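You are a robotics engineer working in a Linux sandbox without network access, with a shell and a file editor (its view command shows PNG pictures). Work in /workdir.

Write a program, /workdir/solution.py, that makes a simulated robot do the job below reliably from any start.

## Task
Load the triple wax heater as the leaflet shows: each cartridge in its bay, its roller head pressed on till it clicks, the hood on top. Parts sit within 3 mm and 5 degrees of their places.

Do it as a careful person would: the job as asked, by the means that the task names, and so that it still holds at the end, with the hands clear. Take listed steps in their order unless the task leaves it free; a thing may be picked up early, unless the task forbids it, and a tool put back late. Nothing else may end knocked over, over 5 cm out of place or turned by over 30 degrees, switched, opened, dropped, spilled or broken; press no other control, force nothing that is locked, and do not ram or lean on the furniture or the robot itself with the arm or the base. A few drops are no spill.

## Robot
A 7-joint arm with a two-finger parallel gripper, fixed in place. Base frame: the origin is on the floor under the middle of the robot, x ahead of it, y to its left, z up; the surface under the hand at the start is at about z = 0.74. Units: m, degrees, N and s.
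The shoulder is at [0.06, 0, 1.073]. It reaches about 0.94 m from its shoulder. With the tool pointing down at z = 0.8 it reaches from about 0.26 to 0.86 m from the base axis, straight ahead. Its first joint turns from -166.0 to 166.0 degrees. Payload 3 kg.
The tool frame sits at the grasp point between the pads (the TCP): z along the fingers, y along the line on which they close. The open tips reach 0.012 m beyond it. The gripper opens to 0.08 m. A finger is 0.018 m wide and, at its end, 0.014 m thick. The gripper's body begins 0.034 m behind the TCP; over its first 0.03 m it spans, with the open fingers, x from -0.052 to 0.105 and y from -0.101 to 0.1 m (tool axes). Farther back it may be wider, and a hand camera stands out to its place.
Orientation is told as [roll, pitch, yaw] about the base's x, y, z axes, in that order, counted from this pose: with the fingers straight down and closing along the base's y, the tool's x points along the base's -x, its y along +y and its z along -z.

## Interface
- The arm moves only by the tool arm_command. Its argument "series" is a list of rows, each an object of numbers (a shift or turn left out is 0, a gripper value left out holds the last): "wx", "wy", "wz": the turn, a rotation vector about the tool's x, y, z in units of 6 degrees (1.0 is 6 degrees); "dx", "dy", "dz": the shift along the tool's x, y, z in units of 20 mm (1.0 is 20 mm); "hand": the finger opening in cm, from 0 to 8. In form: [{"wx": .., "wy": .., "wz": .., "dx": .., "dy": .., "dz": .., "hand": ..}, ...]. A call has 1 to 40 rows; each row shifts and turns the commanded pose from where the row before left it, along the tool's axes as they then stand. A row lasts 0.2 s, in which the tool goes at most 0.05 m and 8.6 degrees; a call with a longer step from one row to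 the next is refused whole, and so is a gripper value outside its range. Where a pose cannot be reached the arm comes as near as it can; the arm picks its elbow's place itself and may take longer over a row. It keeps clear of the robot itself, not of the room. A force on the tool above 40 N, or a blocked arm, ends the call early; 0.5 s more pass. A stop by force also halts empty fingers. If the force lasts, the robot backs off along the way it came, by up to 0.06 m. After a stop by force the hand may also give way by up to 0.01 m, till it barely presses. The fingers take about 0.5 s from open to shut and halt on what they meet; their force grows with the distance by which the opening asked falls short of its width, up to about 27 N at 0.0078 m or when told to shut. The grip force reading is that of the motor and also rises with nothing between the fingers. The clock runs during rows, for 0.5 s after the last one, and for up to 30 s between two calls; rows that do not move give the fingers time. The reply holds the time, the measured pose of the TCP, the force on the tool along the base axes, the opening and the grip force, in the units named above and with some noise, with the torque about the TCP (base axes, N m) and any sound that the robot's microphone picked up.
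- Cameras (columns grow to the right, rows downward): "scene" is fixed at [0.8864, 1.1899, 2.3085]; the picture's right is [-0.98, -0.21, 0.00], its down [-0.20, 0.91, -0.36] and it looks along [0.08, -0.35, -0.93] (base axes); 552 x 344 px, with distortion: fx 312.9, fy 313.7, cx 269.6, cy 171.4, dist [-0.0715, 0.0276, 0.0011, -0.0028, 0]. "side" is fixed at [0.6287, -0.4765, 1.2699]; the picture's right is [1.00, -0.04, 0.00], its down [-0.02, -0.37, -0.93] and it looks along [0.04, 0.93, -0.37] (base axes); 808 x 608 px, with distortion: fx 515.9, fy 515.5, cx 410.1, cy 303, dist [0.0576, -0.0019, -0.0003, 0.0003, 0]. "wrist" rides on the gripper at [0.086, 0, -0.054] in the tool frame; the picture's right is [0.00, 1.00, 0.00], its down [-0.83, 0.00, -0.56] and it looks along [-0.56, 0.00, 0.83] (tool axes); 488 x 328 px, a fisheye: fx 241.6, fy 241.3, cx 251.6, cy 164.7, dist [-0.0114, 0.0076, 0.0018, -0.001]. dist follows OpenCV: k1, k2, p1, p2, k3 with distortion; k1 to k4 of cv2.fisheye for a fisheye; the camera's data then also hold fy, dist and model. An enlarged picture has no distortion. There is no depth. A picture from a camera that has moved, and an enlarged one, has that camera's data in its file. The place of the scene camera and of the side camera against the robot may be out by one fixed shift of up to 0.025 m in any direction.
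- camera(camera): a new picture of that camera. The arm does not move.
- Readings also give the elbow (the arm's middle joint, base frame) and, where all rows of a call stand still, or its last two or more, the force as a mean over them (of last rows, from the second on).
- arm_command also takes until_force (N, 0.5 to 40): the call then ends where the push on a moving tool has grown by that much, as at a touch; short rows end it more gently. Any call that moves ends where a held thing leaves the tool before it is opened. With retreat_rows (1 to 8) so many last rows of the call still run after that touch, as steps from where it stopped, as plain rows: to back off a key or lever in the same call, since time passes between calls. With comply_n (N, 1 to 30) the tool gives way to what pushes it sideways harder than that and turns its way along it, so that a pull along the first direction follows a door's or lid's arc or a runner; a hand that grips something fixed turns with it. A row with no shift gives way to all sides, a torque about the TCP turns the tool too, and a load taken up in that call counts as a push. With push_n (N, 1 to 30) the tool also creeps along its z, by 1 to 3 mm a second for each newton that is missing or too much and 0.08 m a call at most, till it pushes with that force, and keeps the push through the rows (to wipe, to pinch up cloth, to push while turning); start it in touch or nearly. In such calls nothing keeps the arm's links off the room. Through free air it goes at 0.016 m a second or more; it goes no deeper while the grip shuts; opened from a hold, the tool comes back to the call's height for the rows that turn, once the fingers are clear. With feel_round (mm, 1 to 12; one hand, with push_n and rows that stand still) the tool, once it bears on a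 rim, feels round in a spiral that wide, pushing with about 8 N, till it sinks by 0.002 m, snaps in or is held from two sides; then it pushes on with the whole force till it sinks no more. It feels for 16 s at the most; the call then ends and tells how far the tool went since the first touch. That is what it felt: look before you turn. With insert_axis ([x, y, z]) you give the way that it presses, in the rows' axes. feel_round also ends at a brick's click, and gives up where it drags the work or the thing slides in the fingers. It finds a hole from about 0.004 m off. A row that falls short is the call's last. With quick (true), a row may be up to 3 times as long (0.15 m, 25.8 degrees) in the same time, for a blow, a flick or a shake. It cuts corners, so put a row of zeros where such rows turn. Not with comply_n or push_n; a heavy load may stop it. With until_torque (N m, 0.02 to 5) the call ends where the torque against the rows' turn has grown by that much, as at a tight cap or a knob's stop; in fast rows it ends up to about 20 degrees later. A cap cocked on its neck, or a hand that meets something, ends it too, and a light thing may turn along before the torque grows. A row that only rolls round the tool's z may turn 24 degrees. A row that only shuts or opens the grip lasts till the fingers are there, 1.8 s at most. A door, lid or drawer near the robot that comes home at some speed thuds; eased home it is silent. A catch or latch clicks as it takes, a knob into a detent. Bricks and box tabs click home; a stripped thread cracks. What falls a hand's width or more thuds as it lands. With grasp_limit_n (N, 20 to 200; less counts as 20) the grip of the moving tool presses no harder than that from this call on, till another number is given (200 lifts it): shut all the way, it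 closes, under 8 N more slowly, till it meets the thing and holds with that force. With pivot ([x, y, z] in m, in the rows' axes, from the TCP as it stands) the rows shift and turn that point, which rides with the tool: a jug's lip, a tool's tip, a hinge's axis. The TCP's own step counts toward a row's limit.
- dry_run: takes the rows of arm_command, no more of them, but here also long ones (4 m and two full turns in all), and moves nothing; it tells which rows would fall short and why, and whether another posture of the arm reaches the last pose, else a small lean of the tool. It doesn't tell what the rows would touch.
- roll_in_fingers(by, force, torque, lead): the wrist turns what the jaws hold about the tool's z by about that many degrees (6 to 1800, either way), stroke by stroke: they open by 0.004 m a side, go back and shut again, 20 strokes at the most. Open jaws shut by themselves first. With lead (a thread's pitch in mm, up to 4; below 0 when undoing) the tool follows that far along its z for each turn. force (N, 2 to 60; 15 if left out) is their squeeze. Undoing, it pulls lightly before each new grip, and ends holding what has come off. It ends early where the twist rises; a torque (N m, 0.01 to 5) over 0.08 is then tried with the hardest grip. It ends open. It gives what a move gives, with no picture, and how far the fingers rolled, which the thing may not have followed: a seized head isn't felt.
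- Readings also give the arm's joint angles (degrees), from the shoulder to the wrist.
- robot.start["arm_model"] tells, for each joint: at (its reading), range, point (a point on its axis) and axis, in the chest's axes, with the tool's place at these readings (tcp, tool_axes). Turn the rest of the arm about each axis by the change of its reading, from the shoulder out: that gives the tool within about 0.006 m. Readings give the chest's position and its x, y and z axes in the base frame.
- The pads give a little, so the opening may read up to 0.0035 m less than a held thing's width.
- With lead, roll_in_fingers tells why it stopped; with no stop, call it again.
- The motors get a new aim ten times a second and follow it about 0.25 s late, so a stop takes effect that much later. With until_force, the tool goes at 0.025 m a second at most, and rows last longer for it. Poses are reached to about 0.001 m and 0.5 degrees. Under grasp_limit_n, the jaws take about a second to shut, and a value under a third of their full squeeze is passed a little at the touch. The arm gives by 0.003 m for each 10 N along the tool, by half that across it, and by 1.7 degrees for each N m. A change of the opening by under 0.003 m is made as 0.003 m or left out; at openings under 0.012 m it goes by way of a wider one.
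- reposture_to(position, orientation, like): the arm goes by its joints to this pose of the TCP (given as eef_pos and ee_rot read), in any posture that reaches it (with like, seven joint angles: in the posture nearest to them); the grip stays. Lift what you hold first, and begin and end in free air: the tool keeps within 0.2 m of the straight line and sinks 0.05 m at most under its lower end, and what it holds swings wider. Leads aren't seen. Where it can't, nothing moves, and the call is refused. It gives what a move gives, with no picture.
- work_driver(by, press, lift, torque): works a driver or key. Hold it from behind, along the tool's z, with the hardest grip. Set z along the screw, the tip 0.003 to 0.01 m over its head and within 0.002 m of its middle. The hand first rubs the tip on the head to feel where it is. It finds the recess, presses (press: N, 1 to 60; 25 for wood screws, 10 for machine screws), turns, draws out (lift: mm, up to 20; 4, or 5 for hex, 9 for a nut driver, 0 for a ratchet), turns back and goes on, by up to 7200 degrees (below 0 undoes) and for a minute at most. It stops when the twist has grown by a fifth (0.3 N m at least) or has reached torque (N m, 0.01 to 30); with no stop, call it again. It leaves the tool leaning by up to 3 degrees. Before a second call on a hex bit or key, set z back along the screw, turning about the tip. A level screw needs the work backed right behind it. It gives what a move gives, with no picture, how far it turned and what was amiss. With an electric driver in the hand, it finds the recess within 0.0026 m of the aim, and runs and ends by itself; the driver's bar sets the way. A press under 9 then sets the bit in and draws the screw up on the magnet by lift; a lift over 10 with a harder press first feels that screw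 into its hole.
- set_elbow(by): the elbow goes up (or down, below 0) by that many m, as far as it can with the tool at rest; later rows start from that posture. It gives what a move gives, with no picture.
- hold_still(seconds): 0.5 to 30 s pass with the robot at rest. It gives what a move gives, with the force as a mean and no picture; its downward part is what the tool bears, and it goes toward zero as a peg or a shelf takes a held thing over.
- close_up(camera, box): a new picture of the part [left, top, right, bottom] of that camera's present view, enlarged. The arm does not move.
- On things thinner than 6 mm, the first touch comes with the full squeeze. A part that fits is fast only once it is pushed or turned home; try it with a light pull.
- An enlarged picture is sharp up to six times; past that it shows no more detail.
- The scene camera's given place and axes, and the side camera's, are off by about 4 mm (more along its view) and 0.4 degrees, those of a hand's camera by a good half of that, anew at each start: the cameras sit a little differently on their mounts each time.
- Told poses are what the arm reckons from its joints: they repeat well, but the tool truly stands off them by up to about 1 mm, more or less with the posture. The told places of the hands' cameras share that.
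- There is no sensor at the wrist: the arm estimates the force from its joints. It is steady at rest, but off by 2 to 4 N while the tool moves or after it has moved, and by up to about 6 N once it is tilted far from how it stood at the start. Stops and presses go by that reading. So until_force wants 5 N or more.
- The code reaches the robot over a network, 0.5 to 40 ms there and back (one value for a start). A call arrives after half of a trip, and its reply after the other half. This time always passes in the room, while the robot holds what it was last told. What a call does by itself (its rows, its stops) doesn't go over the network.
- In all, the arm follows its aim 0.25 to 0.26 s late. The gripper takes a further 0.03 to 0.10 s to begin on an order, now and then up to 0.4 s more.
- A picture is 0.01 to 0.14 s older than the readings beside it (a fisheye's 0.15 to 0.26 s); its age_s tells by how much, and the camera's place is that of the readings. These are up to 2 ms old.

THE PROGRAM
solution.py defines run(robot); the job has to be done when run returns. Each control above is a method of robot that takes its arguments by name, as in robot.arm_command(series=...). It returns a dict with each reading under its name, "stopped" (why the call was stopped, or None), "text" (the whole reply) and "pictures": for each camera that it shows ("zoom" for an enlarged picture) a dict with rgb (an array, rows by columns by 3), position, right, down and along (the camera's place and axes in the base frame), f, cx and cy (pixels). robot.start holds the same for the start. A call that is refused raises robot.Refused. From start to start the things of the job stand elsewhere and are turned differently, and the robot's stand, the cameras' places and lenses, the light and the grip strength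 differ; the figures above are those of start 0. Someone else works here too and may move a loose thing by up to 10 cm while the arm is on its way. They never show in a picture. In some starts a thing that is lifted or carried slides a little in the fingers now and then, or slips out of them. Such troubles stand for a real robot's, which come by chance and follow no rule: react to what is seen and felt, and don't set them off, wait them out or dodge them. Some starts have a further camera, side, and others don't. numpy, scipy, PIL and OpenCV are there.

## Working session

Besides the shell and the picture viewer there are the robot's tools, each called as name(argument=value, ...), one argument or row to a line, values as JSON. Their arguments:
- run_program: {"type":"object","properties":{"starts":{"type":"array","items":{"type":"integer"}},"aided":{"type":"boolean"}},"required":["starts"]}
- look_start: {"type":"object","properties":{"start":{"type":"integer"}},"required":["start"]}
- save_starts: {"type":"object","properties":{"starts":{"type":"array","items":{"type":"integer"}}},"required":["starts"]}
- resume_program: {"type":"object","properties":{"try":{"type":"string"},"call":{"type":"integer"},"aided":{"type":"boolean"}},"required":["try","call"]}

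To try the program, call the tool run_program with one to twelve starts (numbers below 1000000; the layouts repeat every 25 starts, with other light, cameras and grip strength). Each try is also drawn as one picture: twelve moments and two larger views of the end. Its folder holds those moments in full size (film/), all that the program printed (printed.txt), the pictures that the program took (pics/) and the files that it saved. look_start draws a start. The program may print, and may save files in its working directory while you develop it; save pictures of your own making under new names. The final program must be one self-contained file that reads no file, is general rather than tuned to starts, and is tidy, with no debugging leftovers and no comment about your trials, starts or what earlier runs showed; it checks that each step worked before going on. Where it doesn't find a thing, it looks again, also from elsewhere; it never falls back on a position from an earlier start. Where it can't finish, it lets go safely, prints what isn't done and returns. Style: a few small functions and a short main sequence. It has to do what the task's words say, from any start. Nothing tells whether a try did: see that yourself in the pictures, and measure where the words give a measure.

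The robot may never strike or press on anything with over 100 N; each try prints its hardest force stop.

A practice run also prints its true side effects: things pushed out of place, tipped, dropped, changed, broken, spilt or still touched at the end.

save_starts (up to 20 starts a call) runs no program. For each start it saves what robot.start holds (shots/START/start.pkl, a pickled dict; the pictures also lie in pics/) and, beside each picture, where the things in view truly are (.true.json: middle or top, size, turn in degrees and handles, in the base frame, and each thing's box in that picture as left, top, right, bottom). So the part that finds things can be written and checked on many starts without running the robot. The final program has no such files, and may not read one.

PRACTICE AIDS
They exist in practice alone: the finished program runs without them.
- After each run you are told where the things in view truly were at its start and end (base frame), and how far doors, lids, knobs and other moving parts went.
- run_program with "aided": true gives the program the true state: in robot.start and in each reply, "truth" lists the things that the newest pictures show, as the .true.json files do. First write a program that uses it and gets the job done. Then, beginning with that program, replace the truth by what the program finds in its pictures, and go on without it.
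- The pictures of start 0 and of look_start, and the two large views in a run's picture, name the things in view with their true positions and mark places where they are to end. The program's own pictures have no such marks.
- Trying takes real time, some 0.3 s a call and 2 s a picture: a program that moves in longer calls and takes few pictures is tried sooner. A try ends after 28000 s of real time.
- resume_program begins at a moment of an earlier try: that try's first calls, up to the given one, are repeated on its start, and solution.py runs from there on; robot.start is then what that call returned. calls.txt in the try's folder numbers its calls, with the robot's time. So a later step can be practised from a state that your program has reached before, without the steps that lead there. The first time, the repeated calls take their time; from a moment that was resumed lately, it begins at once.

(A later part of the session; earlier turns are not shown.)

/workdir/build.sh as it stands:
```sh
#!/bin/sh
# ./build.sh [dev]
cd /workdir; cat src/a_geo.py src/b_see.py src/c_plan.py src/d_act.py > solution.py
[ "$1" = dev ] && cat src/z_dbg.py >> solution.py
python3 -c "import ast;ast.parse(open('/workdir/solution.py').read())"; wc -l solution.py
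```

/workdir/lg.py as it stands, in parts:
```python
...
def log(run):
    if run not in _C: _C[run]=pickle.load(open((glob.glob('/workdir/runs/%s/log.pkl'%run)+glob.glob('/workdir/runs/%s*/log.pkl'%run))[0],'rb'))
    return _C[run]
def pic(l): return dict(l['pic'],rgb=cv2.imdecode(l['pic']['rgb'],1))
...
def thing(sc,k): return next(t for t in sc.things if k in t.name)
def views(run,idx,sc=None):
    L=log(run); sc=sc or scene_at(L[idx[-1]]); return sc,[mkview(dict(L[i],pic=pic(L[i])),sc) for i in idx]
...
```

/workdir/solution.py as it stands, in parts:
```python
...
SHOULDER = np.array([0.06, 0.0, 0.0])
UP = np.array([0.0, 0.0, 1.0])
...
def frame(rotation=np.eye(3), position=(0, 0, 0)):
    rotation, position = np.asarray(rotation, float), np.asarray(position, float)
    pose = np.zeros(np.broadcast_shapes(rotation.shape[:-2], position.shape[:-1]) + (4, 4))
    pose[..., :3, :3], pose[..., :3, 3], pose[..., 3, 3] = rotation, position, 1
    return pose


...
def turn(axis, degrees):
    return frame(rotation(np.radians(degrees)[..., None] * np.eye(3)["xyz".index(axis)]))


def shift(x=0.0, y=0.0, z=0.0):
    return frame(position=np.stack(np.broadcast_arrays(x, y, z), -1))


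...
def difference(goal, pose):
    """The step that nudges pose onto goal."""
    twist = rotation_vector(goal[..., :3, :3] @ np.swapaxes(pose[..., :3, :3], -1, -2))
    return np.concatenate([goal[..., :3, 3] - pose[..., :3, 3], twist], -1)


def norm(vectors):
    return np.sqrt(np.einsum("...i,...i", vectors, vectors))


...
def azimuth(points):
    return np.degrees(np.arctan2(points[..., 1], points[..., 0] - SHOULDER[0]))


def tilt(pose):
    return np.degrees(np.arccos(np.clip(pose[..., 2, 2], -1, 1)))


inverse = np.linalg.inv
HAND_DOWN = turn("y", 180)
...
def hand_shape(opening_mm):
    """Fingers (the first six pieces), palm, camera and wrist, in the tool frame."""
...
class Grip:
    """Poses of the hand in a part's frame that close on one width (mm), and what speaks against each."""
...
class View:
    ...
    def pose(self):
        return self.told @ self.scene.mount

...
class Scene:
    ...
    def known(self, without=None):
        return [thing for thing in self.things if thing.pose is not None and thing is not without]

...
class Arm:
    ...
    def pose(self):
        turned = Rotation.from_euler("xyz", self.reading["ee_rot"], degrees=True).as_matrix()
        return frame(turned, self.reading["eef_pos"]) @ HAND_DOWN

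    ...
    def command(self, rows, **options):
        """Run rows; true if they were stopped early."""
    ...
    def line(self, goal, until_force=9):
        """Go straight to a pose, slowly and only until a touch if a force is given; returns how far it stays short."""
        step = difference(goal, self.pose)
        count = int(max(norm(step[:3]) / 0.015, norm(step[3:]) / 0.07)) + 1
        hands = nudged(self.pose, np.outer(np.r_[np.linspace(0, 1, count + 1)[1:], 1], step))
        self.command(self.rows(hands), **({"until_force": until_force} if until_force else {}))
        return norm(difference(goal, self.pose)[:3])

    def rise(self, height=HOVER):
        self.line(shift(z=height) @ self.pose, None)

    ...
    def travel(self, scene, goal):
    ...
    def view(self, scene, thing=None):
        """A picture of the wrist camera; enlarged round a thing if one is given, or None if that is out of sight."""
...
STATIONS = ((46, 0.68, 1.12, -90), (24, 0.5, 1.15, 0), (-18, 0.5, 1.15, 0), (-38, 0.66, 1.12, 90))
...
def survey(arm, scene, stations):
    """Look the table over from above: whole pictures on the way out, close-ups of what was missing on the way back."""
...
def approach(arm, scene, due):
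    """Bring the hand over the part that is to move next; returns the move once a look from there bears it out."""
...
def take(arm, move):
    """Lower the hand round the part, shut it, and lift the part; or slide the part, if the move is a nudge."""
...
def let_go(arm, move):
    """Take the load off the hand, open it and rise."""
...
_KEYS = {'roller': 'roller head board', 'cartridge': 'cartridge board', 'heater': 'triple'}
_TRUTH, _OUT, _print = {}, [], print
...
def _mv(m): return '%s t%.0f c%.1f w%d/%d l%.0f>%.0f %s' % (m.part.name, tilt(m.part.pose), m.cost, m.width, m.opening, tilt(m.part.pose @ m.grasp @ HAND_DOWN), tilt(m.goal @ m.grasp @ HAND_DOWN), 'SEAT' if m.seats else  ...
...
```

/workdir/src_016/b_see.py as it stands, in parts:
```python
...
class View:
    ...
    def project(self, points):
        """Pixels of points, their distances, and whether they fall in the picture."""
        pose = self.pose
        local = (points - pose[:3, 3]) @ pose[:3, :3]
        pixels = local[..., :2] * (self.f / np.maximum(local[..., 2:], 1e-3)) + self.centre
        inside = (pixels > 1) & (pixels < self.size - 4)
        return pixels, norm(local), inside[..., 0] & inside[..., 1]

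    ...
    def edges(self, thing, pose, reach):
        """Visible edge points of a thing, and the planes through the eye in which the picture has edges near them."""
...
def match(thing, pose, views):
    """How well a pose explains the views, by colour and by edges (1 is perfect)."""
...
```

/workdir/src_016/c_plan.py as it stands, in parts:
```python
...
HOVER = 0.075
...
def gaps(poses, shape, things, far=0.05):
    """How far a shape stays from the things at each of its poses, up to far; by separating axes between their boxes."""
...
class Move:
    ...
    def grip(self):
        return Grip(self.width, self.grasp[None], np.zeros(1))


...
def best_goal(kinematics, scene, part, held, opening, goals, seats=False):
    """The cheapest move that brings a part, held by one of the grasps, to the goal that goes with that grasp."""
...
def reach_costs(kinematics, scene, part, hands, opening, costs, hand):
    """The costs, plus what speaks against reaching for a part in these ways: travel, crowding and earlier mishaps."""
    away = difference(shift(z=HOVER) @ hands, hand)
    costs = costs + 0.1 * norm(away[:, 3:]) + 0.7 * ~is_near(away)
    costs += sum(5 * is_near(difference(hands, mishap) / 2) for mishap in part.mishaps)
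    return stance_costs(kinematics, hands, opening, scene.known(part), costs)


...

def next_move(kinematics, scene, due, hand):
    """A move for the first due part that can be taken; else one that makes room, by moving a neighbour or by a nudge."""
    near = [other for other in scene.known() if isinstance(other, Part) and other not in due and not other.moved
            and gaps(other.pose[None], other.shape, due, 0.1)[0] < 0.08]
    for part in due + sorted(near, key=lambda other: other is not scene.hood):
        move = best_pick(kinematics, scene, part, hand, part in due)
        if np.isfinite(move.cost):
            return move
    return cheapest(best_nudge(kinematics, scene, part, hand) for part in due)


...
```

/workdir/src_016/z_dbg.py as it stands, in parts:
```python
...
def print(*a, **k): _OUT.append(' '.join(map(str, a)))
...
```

View /workdir/v/a.png

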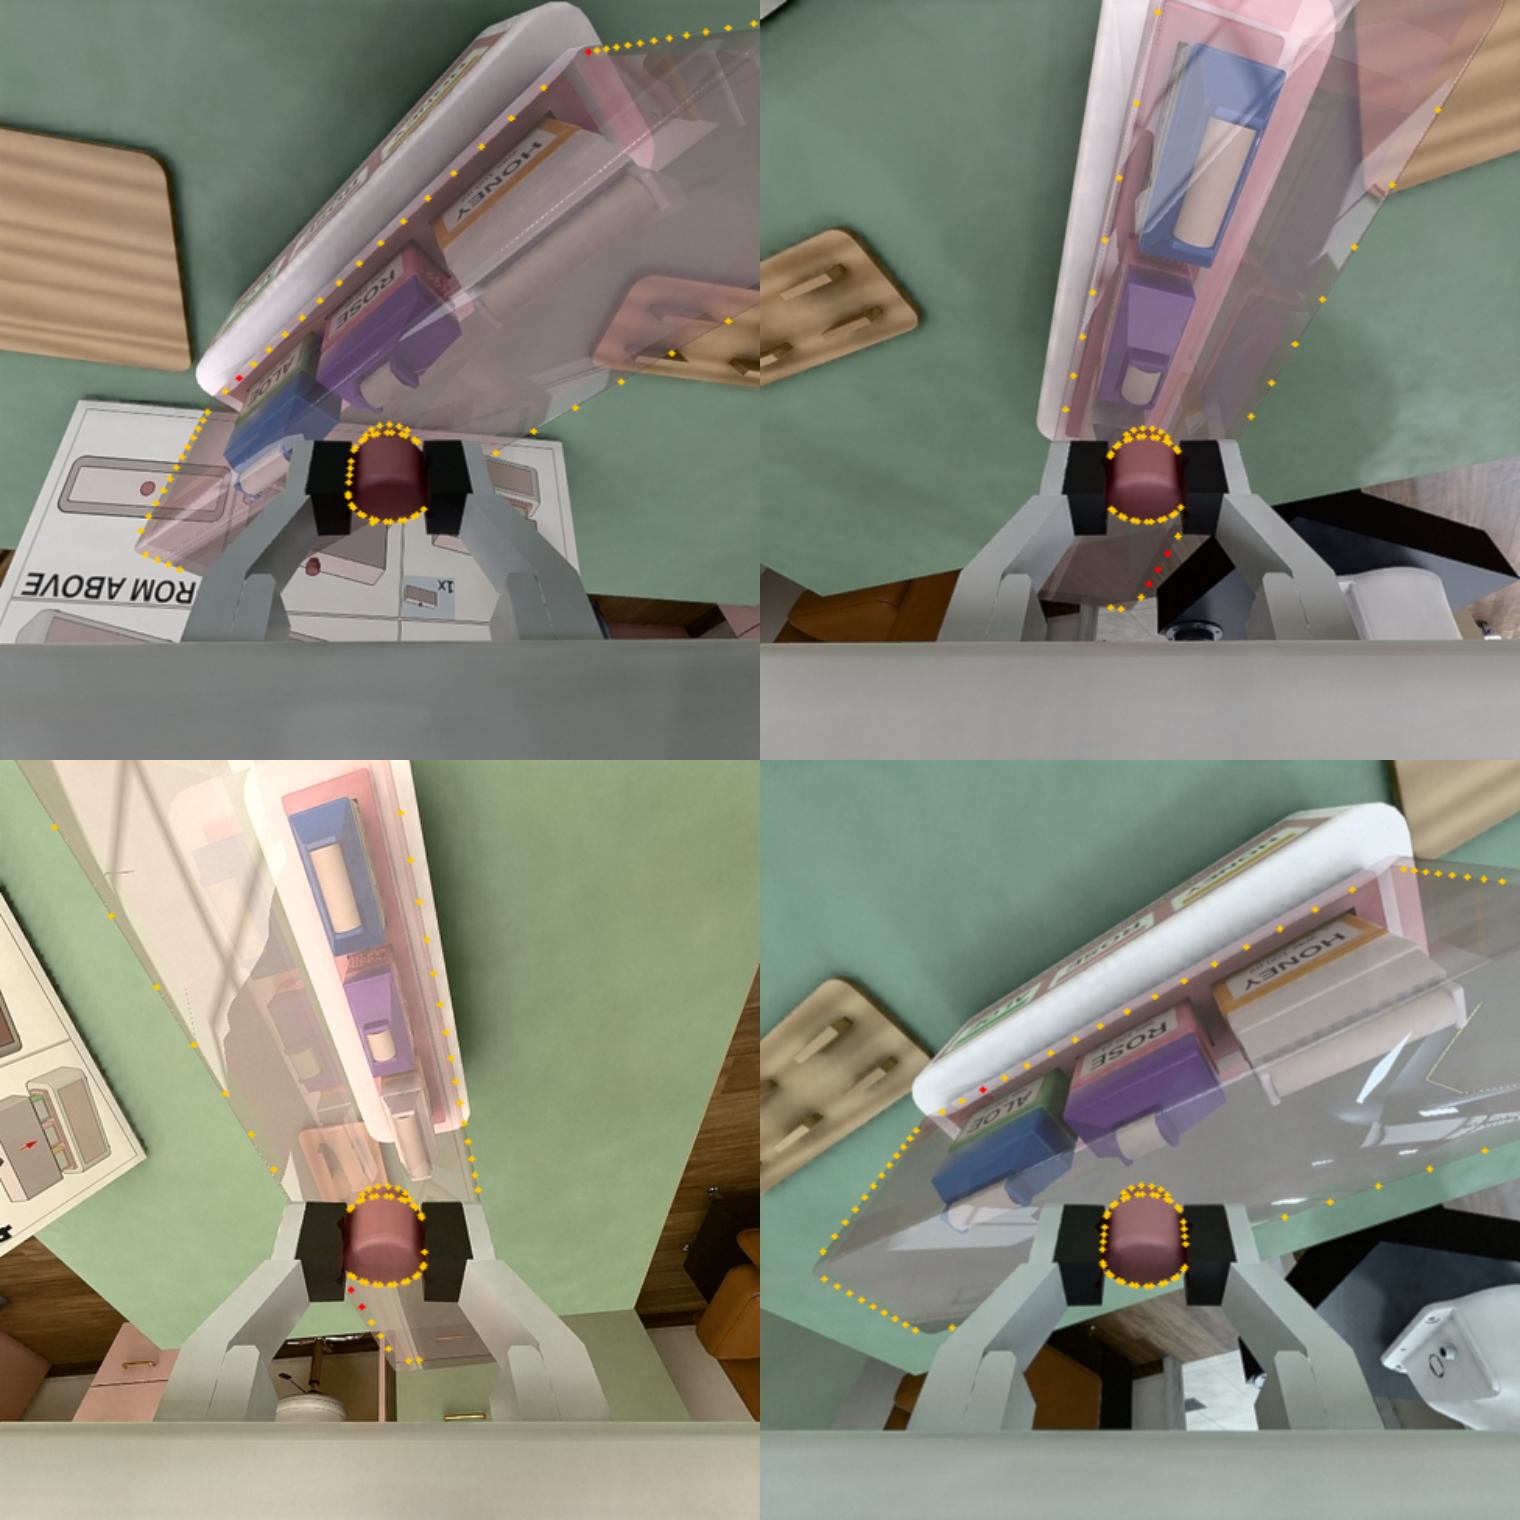

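```bash
cd /workdir && cat > t17.py <<'E'
from rp import *
def tile(run,i,name,size=380):
    L=log(run); sc,V=views(run,[i-2,i-1]); p=thing(sc,name); pose=p.pose
    v=V[1]; im=cv2.cvtColor(pic(L[i-1])['rgb'],cv2.COLOR_RGB2BGR); print(match(p,pose,V[:1]),match(p,pose,V[1:]))
    o=im.copy(); Q,N,ok=v.edges(p,pose,0.002)
    for u,k in zip(v.project(Q)[0],ok): cv2.circle(o,tuple(int(round(a*16)) for a in u),24,(0,200,255) if k else (0,0,255),-1,cv2.LINE_AA,4)
    return np.vstack([cv2.resize(a,(size,size),interpolation=cv2.INTER_AREA) for a in (o,PAL[v.colours])])
cv2.imwrite('v/a.png',np.hstack([tile(*a) for a in eval(sys.argv[1])]))
E
python3 t17.py "[('016_start16',87,'wide'),('016_start21',77,'wide'),('016_start21',89,'wide'),('016_start13',94,'heater')]"; grep -n "L94\|L92" runs/016_start13/full.txt; grep -h "look L.* wide head" runs/01[56]*/full.txt | awk '{print $0}' | sed 's/.*wide head q//' | sort | head -20
```

```text
(np.float64(0.30298182196525036), np.float64(0.8343715685379303)) (np.float64(0.1327401649693587), np.float64(0.6510314938469887))
(np.float64(0.255264623668611), np.float64(0.8232916001749024)) (np.float64(0.19542806394220508), np.float64(0.712177100096184))
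(np.float64(0.3262075278110696), np.float64(0.8280777979897366)) (np.float64(0.28171698680642776), np.float64(0.6787675921877193))
(np.float64(0.0), np.float64(0.8246026094822223)) (np.float64(0.0), np.float64(0.6443080463965868))
108:[ 536]    look L92 #257 hood q0.62 0.92 d1.7mm 0.6deg err(-0.4 -0.4 -1.4 y0.1 t0.4)
111:[ 559]    look L94 #266 hood q0.53 0.88 d0.7mm 0.3deg err(-0.1 0.0 -1.6 y0.2 t-0.7)
112:[ 559]    look L94 #266 heater q0.00 0.77 d0.1mm 0.5deg err(1.1 -0.8 0.6 y-0.4 t0.0)
0.20 0.76 d0.7mm 0.4deg err(-0.3 -0.6 0.1 y0.3 t-0.4)
0.20 0.78 d0.8mm 0.4deg err(-0.6 -0.2 0.4 y-0.0 t0.4)
0.20 0.79 d0.3mm 0.2deg err(-0.4 -0.5 -0.3 y0.2 t0.4)
0.21 0.76 d0.2mm 0.3deg err(-0.8 0.2 -0.0 y0.2 t0.3)
0.22 0.93 d0.4mm 0.6deg err(-0.2 0.6 0.7 y-0.7 t-0.3)
0.23 0.77 d1.1mm 0.3deg err(-0.4 -0.8 0.1 y0.0 t0.6)
0.24 0.76 d0.3mm 0.4deg err(-0.9 -0.4 0.1 y0.2 t0.5)
0.24 0.76 d1.0mm 0.1deg err(-0.5 -0.3 -0.5 y-0.2 t0.3)
0.25 0.79 d1.0mm 0.3deg err(-0.2 0.3 0.1 y0.3 t0.4)
0.26 0.78 d0.3mm 0.3deg err(-0.9 -0.4 -0.4 y-0.3 t0.3)
0.26 0.79 d0.3mm 0.1deg err(-0.9 -0.1 -0.7 y0.3 t0.2)
0.27 0.77 d0.7mm 0.2deg err(-0.5 -0.6 0.3 y0.1 t0.4)
0.29 0.77 d0.5mm 0.5deg err(-1.3 -0.3 0.1 y-0.3 t0.4)
0.29 0.79 d1.0mm 0.3deg err(-1.1 -0.5 -0.4 y-0.1 t0.5)
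0.32 0.77 d0.7mm 6.6deg err(1.3 -2.0 0.6 y-0.2 t-2.3)
0.33 0.74 d0.4mm 1.5deg err(0.3 -2.2 0.7 y-0.1 t-0.5)
0.33 0.80 d0.4mm 0.2deg err(0.9 0.8 0.3 y0.2 t0.6)
0.34 0.77 d0.6mm 0.2deg err(-0.6 -0.4 -0.2 y-0.2 t0.4)
0.36 0.78 d0.2mm 0.1deg err(-0.9 -0.7 -0.3 y-0.3 t0.4)
0.38 0.90 d0.2mm 1.2deg err(0.1 -0.5 -0.4 y0.0 t-1.1)
```

View /workdir/v/a.png

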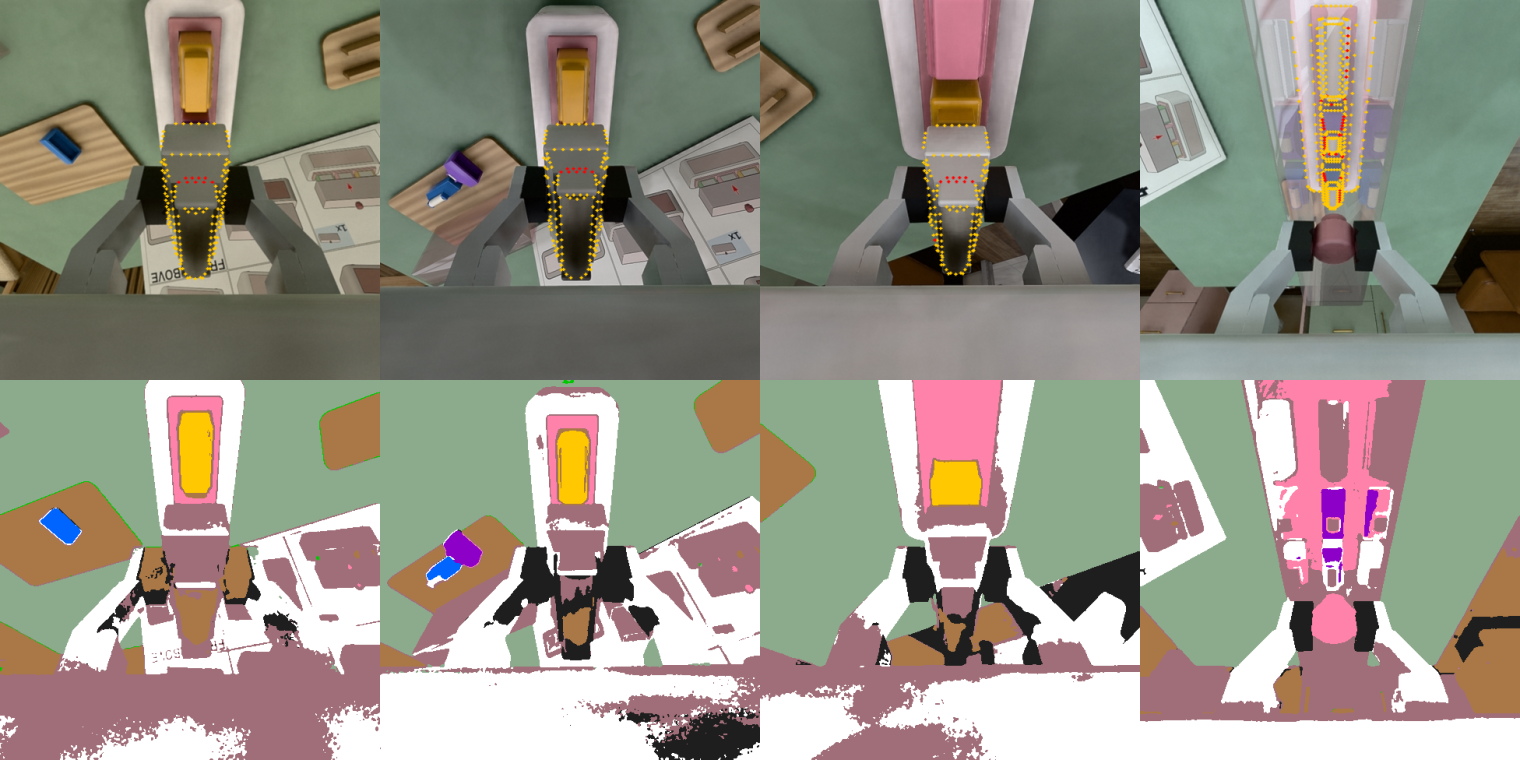

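```bash
cd /workdir && python3 - <<'E'
import re
p='src/c_plan.py'; s=open(p).read()
s=s.replace('''def next_move(''','''def best_drag(kinematics, scene, part, hand):
    """The best way to draw a part that lies far out toward the robot, with shut fingers that bear on its top."""
    side, lean, spin, height = (index.ravel() for index in np.meshgrid(
        np.arange(-30, 31, 15), np.arange(10, 61, 5), np.arange(0, 360, 90), np.arange(0.01, 0.08, 0.002)))
    heading = azimuth(part.centre)
    hands = frame(position=part.centre + np.outer(height, UP)) @ turn("z", heading + side) @ turn("y", -lean)
    hands = hands @ turn("z", spin) @ HAND_DOWN @ shift(z=-0.0122)
    hands = hands[abs(gaps(hands, hand_shape(0), [part]) - 0.004) < 0.001]
    hands, turned = hands.repeat(5, 0), np.tile([-40, -20, 0, 20, 40], len(hands))
    goals = frame(position=-0.07 * turn("z", heading + turned)[:, :3, 0]) @ part.pose
    costs = (turned / 40) ** 2 + 5 * (gaps(shift(z=0.003) @ goals, part.shape, scene.known(part)) <= 0)
    costs = reach_costs(kinematics, scene, part, hands, 0, costs, hand)
    return best_goal(kinematics, scene, part, Grip(0, inverse(part.pose) @ hands, costs), 0, goals)


def next_move(''')
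open(p,'w').write(s)
E
cat > src/x_exp.py <<'E'

def load_heater(arm, scene):
    survey(arm, scene, STATIONS)
    def truth(p):
        arm.view(scene); k = p.name.split()[0]; k = _KEYS.get(k, k)
        g = next(v for n, v in _TRUTH.items() if k in n); return g['centre'], g['yaw'], g['tilt']
    # drags
    far = lambda p: -norm((p.centre - SHOULDER)[:2])
    for group in (scene.cartridges, scene.heads):
        for part in sorted([p for p in group if tilt(p.pose) > 45], key=far)[:1]:
            try:
                move = best_drag(arm.kinematics, scene, part, arm.pose)
                if move.goal is None: print('no drag', part.name); continue
                hand = part.pose @ move.grasp
                print('DRAG', _mv(move), truth(part)); arm.grip(0); arm.travel(scene, shift(z=HOVER) @ hand)
                arm.line(hand); arm.line(shift(z=-0.012) @ hand, 6)
                print('  touch dz', (arm.pose[2, 3] - hand[2, 3]) * 1e3, arm.reading['force'])
                low = shift(z=-0.002) @ arm.pose; arm.line(low, None); print('  press', arm.reading['force'])
                short = arm.line(move.goal @ inverse(part.pose) @ low, 20); print('  drawn', short, arm.reading['force'])
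                arm.rise(); print('  ->', truth(part)); part.pose = move.goal
            except Surprise as s: print('surprise', s); arm.rise()
    survey(arm, scene, STATIONS)
    part = scene.hood
    take(arm, approach(arm, scene, [part])); move = arm.held
    arm.travel(scene, shift(z=HOVER) @ move.goal @ move.grasp); over = shift(z=part.depth + 0.007)
    print('heater', truth(scene.heater))
    for dx, dy, yaw, R, F in ((0, 0, 0, 4, 7), (0, 3, 0, 4, 7), (0, -3, 0, 4, 7), (4, 0, 0, 4, 7), (-4, 2.5, 0, 5, 7), (0, 2, 1.0, 4, 5), (3, -4, 0, 6, 5), (0, -2.5, -0.7, 5, 3), (0, 0, 0, 4, 7)):
        hand = move.goal @ shift(dx / 1e3, dy / 1e3) @ turn('z', yaw) @ move.grasp
        arm.line(over @ hand, None); t0 = truth(part); arm.line(shift(z=-0.005) @ hand, 7)
        proud = (arm.pose[2, 3] - hand[2, 3]) * 1e3
        print('TRY', dx, dy, yaw, R, F, 'proud %.1f' % proud, t0)
        c0 = arm.reading['clock']
        arm.command([{}] * 5, push_n=F, feel_round=R, insert_axis=(-UP @ arm.pose[:3, :3]).tolist())
        d = difference(arm.pose @ inverse(move.grasp), move.goal)
        print('    felt %.1fs' % (arm.reading['clock'] - c0), np.round(d[:3] @ move.goal[:3, :3] * 1e3, 1), np.round(d[3:] @ move.goal[:3, :3] * 57.3, 1), arm.reading['force'], arm.reading['text'].replace('\n', ' | ')[:330])
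        print('    ', truth(part), truth(scene.heater))
        arm.rise(0.016)
    arm.line(over @ move.goal @ move.grasp, None); arm.line(shift(z=-0.005) @ move.goal @ move.grasp, 7); let_go(arm, move)
E
./build.sh dev; cat src/x_exp.py >> solution.py; python3 - <<'E'
from dev import *
import glob
print(open('t_plan.py').read())
E
```

```text
1602 solution.py
import os; os.environ['OMP_NUM_THREADS']=os.environ['OPENBLAS_NUM_THREADS']='1'
from dev import *
def scene_of(s):
    F=pickle.load(open('fits/%d.pkl'%s,'rb')); sc=Scene(); sc.outline=F['outline']
    for t in sc.things: t.pose=F['poses'][t.name]
    return sc
def one(s):
    sc=scene_of(s); st=pickle.load(open('shots/%d/start.pkl'%(s%25),'rb')); K=Kinematics(st); hand=tcp_of(st); out=['== %d'%s]; T0=time.time(); n=0
    for due in (list(sc.cartridges),list(sc.heads),[sc.hood]):
        for k in range(14):
            if not due: break
            m=next_move(K,sc,due,hand); n+=1
            if m.goal is None: out.append('NONE '+str([p.name for p in due])); break
            p=m.part; pick=p.pose@m.grasp; put=m.goal@m.grasp; ends=shift(z=HOVER+p.depth*m.seats*np.array([0,1]))@np.array([pick,put])
            R0=routes(K,K.solve(hand[None])[0],np.array([hand,ends[0]]),[(hand_shape(m.opening),np.eye(4))],sc.known())
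            R=routes(K,K.solve(ends[:1])[0],ends,[(hand_shape(m.width),np.eye(4)),(p.shape,inverse(m.grasp))],sc.known(p))
            if not(m.seats and m.cost<4): out.append('%s t%.0f c%.0f w%d l%.0f>%.0f %s%s'%(p.name[:4],tilt(p.pose),m.cost,m.width,tilt(pick@HAND_DOWN),tilt(put@HAND_DOWN),'SEAT' if m.seats else 't%.0f'%tilt(m.goal),'' if R and R0 else ' NOROUTE'))
            hand=ends[1]; p.pose=m.goal; p.moved=True
            if p in due: due.remove(p); due.insert(0,p)
            if m.seats: sc.mount_on_heater(p); due.remove(p)
            elif tilt(p.pose)<30: p.pose=levelled(p.pose)
            elif 'head' in p.name and m.width:
                q=p.pose@turn('x',10*np.sign(p.pose[2,1])); p.pose=shift(z=TABLE_Z-p.shape.lowest(q))@q
    print(' | '.join(out),'n%d %.0fs'%(n,time.time()-T0),flush=True)
if __name__=='__main__':
    from multiprocessing import Pool
    Pool(2).map(one,eval(sys.argv[1]),1)
```

run_program(
  starts=[14,21,13],
  aided=true,
)

```text
start 14: the program ran to its end; ended at 301 s after 164 calls; force stops 0; side effects: none; picture: runs/017_start14/film.png
truly, at the start (base frame, m): triple wax heater middle [0.366, 0.441, 0.782], turned -42.0 degrees; honey wax cartridge middle [0.225, 0.675, 0.803], turned -41.0 degrees; rose wax cartridge middle [0.29, 0.618, 0.803], turned -41.0 degrees; aloe wax cartridge middle [0.065, 0.796, 0.752], turned 66.0 degrees; clear hood middle [0.661, 0.343, 0.797], turned -45.0 degrees; wide roller head middle [0.663, 0.153, 0.753], turned 2.0 degrees; narrow roller head middle [0.519, 0.351, 0.761], turned 1.0 degrees; medium roller head middle [0.599, 0.281, 0.766], turned -45.0 degrees; roller head board middle [0.633, 0.315, 0.744], turned -45.0 degrees
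truly, at the end (base frame, m): triple wax heater middle [0.366, 0.441, 0.782], turned -42.0 degrees; honey wax cartridge middle [0.225, 0.675, 0.803], turned -41.0 degrees; rose wax cartridge middle [0.29, 0.618, 0.803], turned -41.0 degrees; aloe wax cartridge middle [0.041, 0.731, 0.752], turned 66.0 degrees; clear hood middle [0.365, 0.441, 0.866], turned -42.0 degrees; wide roller head middle [0.66, 0.146, 0.751], turned 1.0 degrees; narrow roller head middle [0.519, 0.351, 0.761], turned 1.0 degrees; medium roller head middle [0.599, 0.281, 0.766], turned -45.0 degrees; wax heater leaflet middle [0.496, 0.699, 0.873], turned -39.0 degrees; cartridge board middle [0.225, 0.674, 0.752], turned -41.0 degrees; roller head board middle [0.633, 0.315, 0.744], turned -45.0 degrees
Not installed: honey cartridge, rose cartridge, aloe cartridge, hood, medium head, narrow head, wide head. real 655 cpu 67

start 21: the program ran to its end; ended at 287 s after 162 calls; force stops 0; side effects: none; picture: runs/017_start21/film.png
truly, at the start (base frame, m): triple wax heater middle [0.385, 0.498, 0.782], turned 9.0 degrees; honey wax cartridge middle [0.202, 0.624, 0.758], turned -103.0 degrees; rose wax cartridge middle [0.179, 0.568, 0.752], turned 80.0 degrees; aloe wax cartridge middle [0.097, 0.709, 0.752], turned -156.0 degrees; clear hood middle [0.63, 0.382, 0.797], turned -46.0 degrees; wide roller head middle [0.61, 0.213, 0.757], turned 55.0 degrees; narrow roller head middle [0.521, 0.348, 0.761], turned 42.0 degrees; medium roller head middle [0.567, 0.32, 0.766], turned -46.0 degrees; roller head board middle [0.602, 0.354, 0.744], turned -46.0 degrees
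truly, at the end (base frame, m): triple wax heater middle [0.385, 0.498, 0.782], turned 9.0 degrees; honey wax cartridge middle [0.202, 0.624, 0.758], turned -103.0 degrees; rose wax cartridge middle [0.179, 0.568, 0.752], turned 80.0 degrees; aloe wax cartridge middle [0.07, 0.645, 0.752], turned -156.0 degrees; clear hood middle [0.387, 0.498, 0.873], turned 8.0 degrees; wide roller head middle [0.603, 0.208, 0.756], turned 59.0 degrees; narrow roller head middle [0.521, 0.348, 0.761], turned 42.0 degrees; medium roller head middle [0.567, 0.32, 0.766], turned -46.0 degrees; wax heater leaflet middle [0.587, 0.676, 0.873], turned -43.0 degrees; roller head board middle [0.602, 0.354, 0.744], turned -46.0 degrees; cartridge board middle [0.202, 0.732, 0.752], turned -45.0 degrees
Not installed: honey cartridge, rose cartridge, aloe cartridge, hood, medium head, narrow head, wide head. real 633 cpu 67

start 13: the program ran to its end; ended at 298 s after 151 calls; force stops 1, the hardest at 40 N; side effects: none; picture: runs/017_start13/film.png
truly, at the start (base frame, m): triple wax heater middle [0.359, 0.504, 0.782], turned 133.0 degrees; honey wax cartridge middle [0.201, 0.616, 0.794], turned -144.0 degrees; rose wax cartridge middle [0.275, 0.682, 0.803], turned -44.0 degrees; aloe wax cartridge middle [0.064, 0.761, 0.794], turned -81.0 degrees; clear hood middle [0.719, 0.345, 0.794], turned -43.0 degrees; wide roller head middle [0.661, 0.187, 0.751], turned 43.0 degrees; narrow roller head middle [0.483, 0.351, 0.761], turned 47.0 degrees; medium roller head middle [0.549, 0.338, 0.76], turned -88.0 degrees; roller head board middle [0.598, 0.35, 0.744], turned -45.0 degrees; wax heater leaflet middle [0.65, 0.643, 0.873], turned -42.0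 degrees
truly, at the end (base frame, m): triple wax heater middle [0.359, 0.503, 0.782], turned 134.0 degrees; honey wax cartridge middle [0.201, 0.616, 0.794], turned -144.0 degrees; rose wax cartridge middle [0.275, 0.682, 0.803], turned -44.0 degrees; aloe wax cartridge middle [0.064, 0.761, 0.794], turned -81.0 degrees; clear hood middle [0.361, 0.503, 0.873], turned -33.0 degrees; wide roller head middle [0.658, 0.185, 0.751], turned 43.0 degrees; narrow roller head middle [0.483, 0.351, 0.761], turned 47.0 degrees; medium roller head middle [0.549, 0.338, 0.76], turned -88.0 degrees; wax heater leaflet middle [0.65, 0.643, 0.873], turned -42.0 degrees; cartridge board middle [0.213, 0.742, 0.752], turned -44.0 degrees; roller head board middle [0.598, 0.35, 0.744], turned -45.0 degrees
Not installed: honey cartridge, rose cartridge, aloe cartridge, hood, medium head, narrow head, wide head. real 704 cpu 57
```

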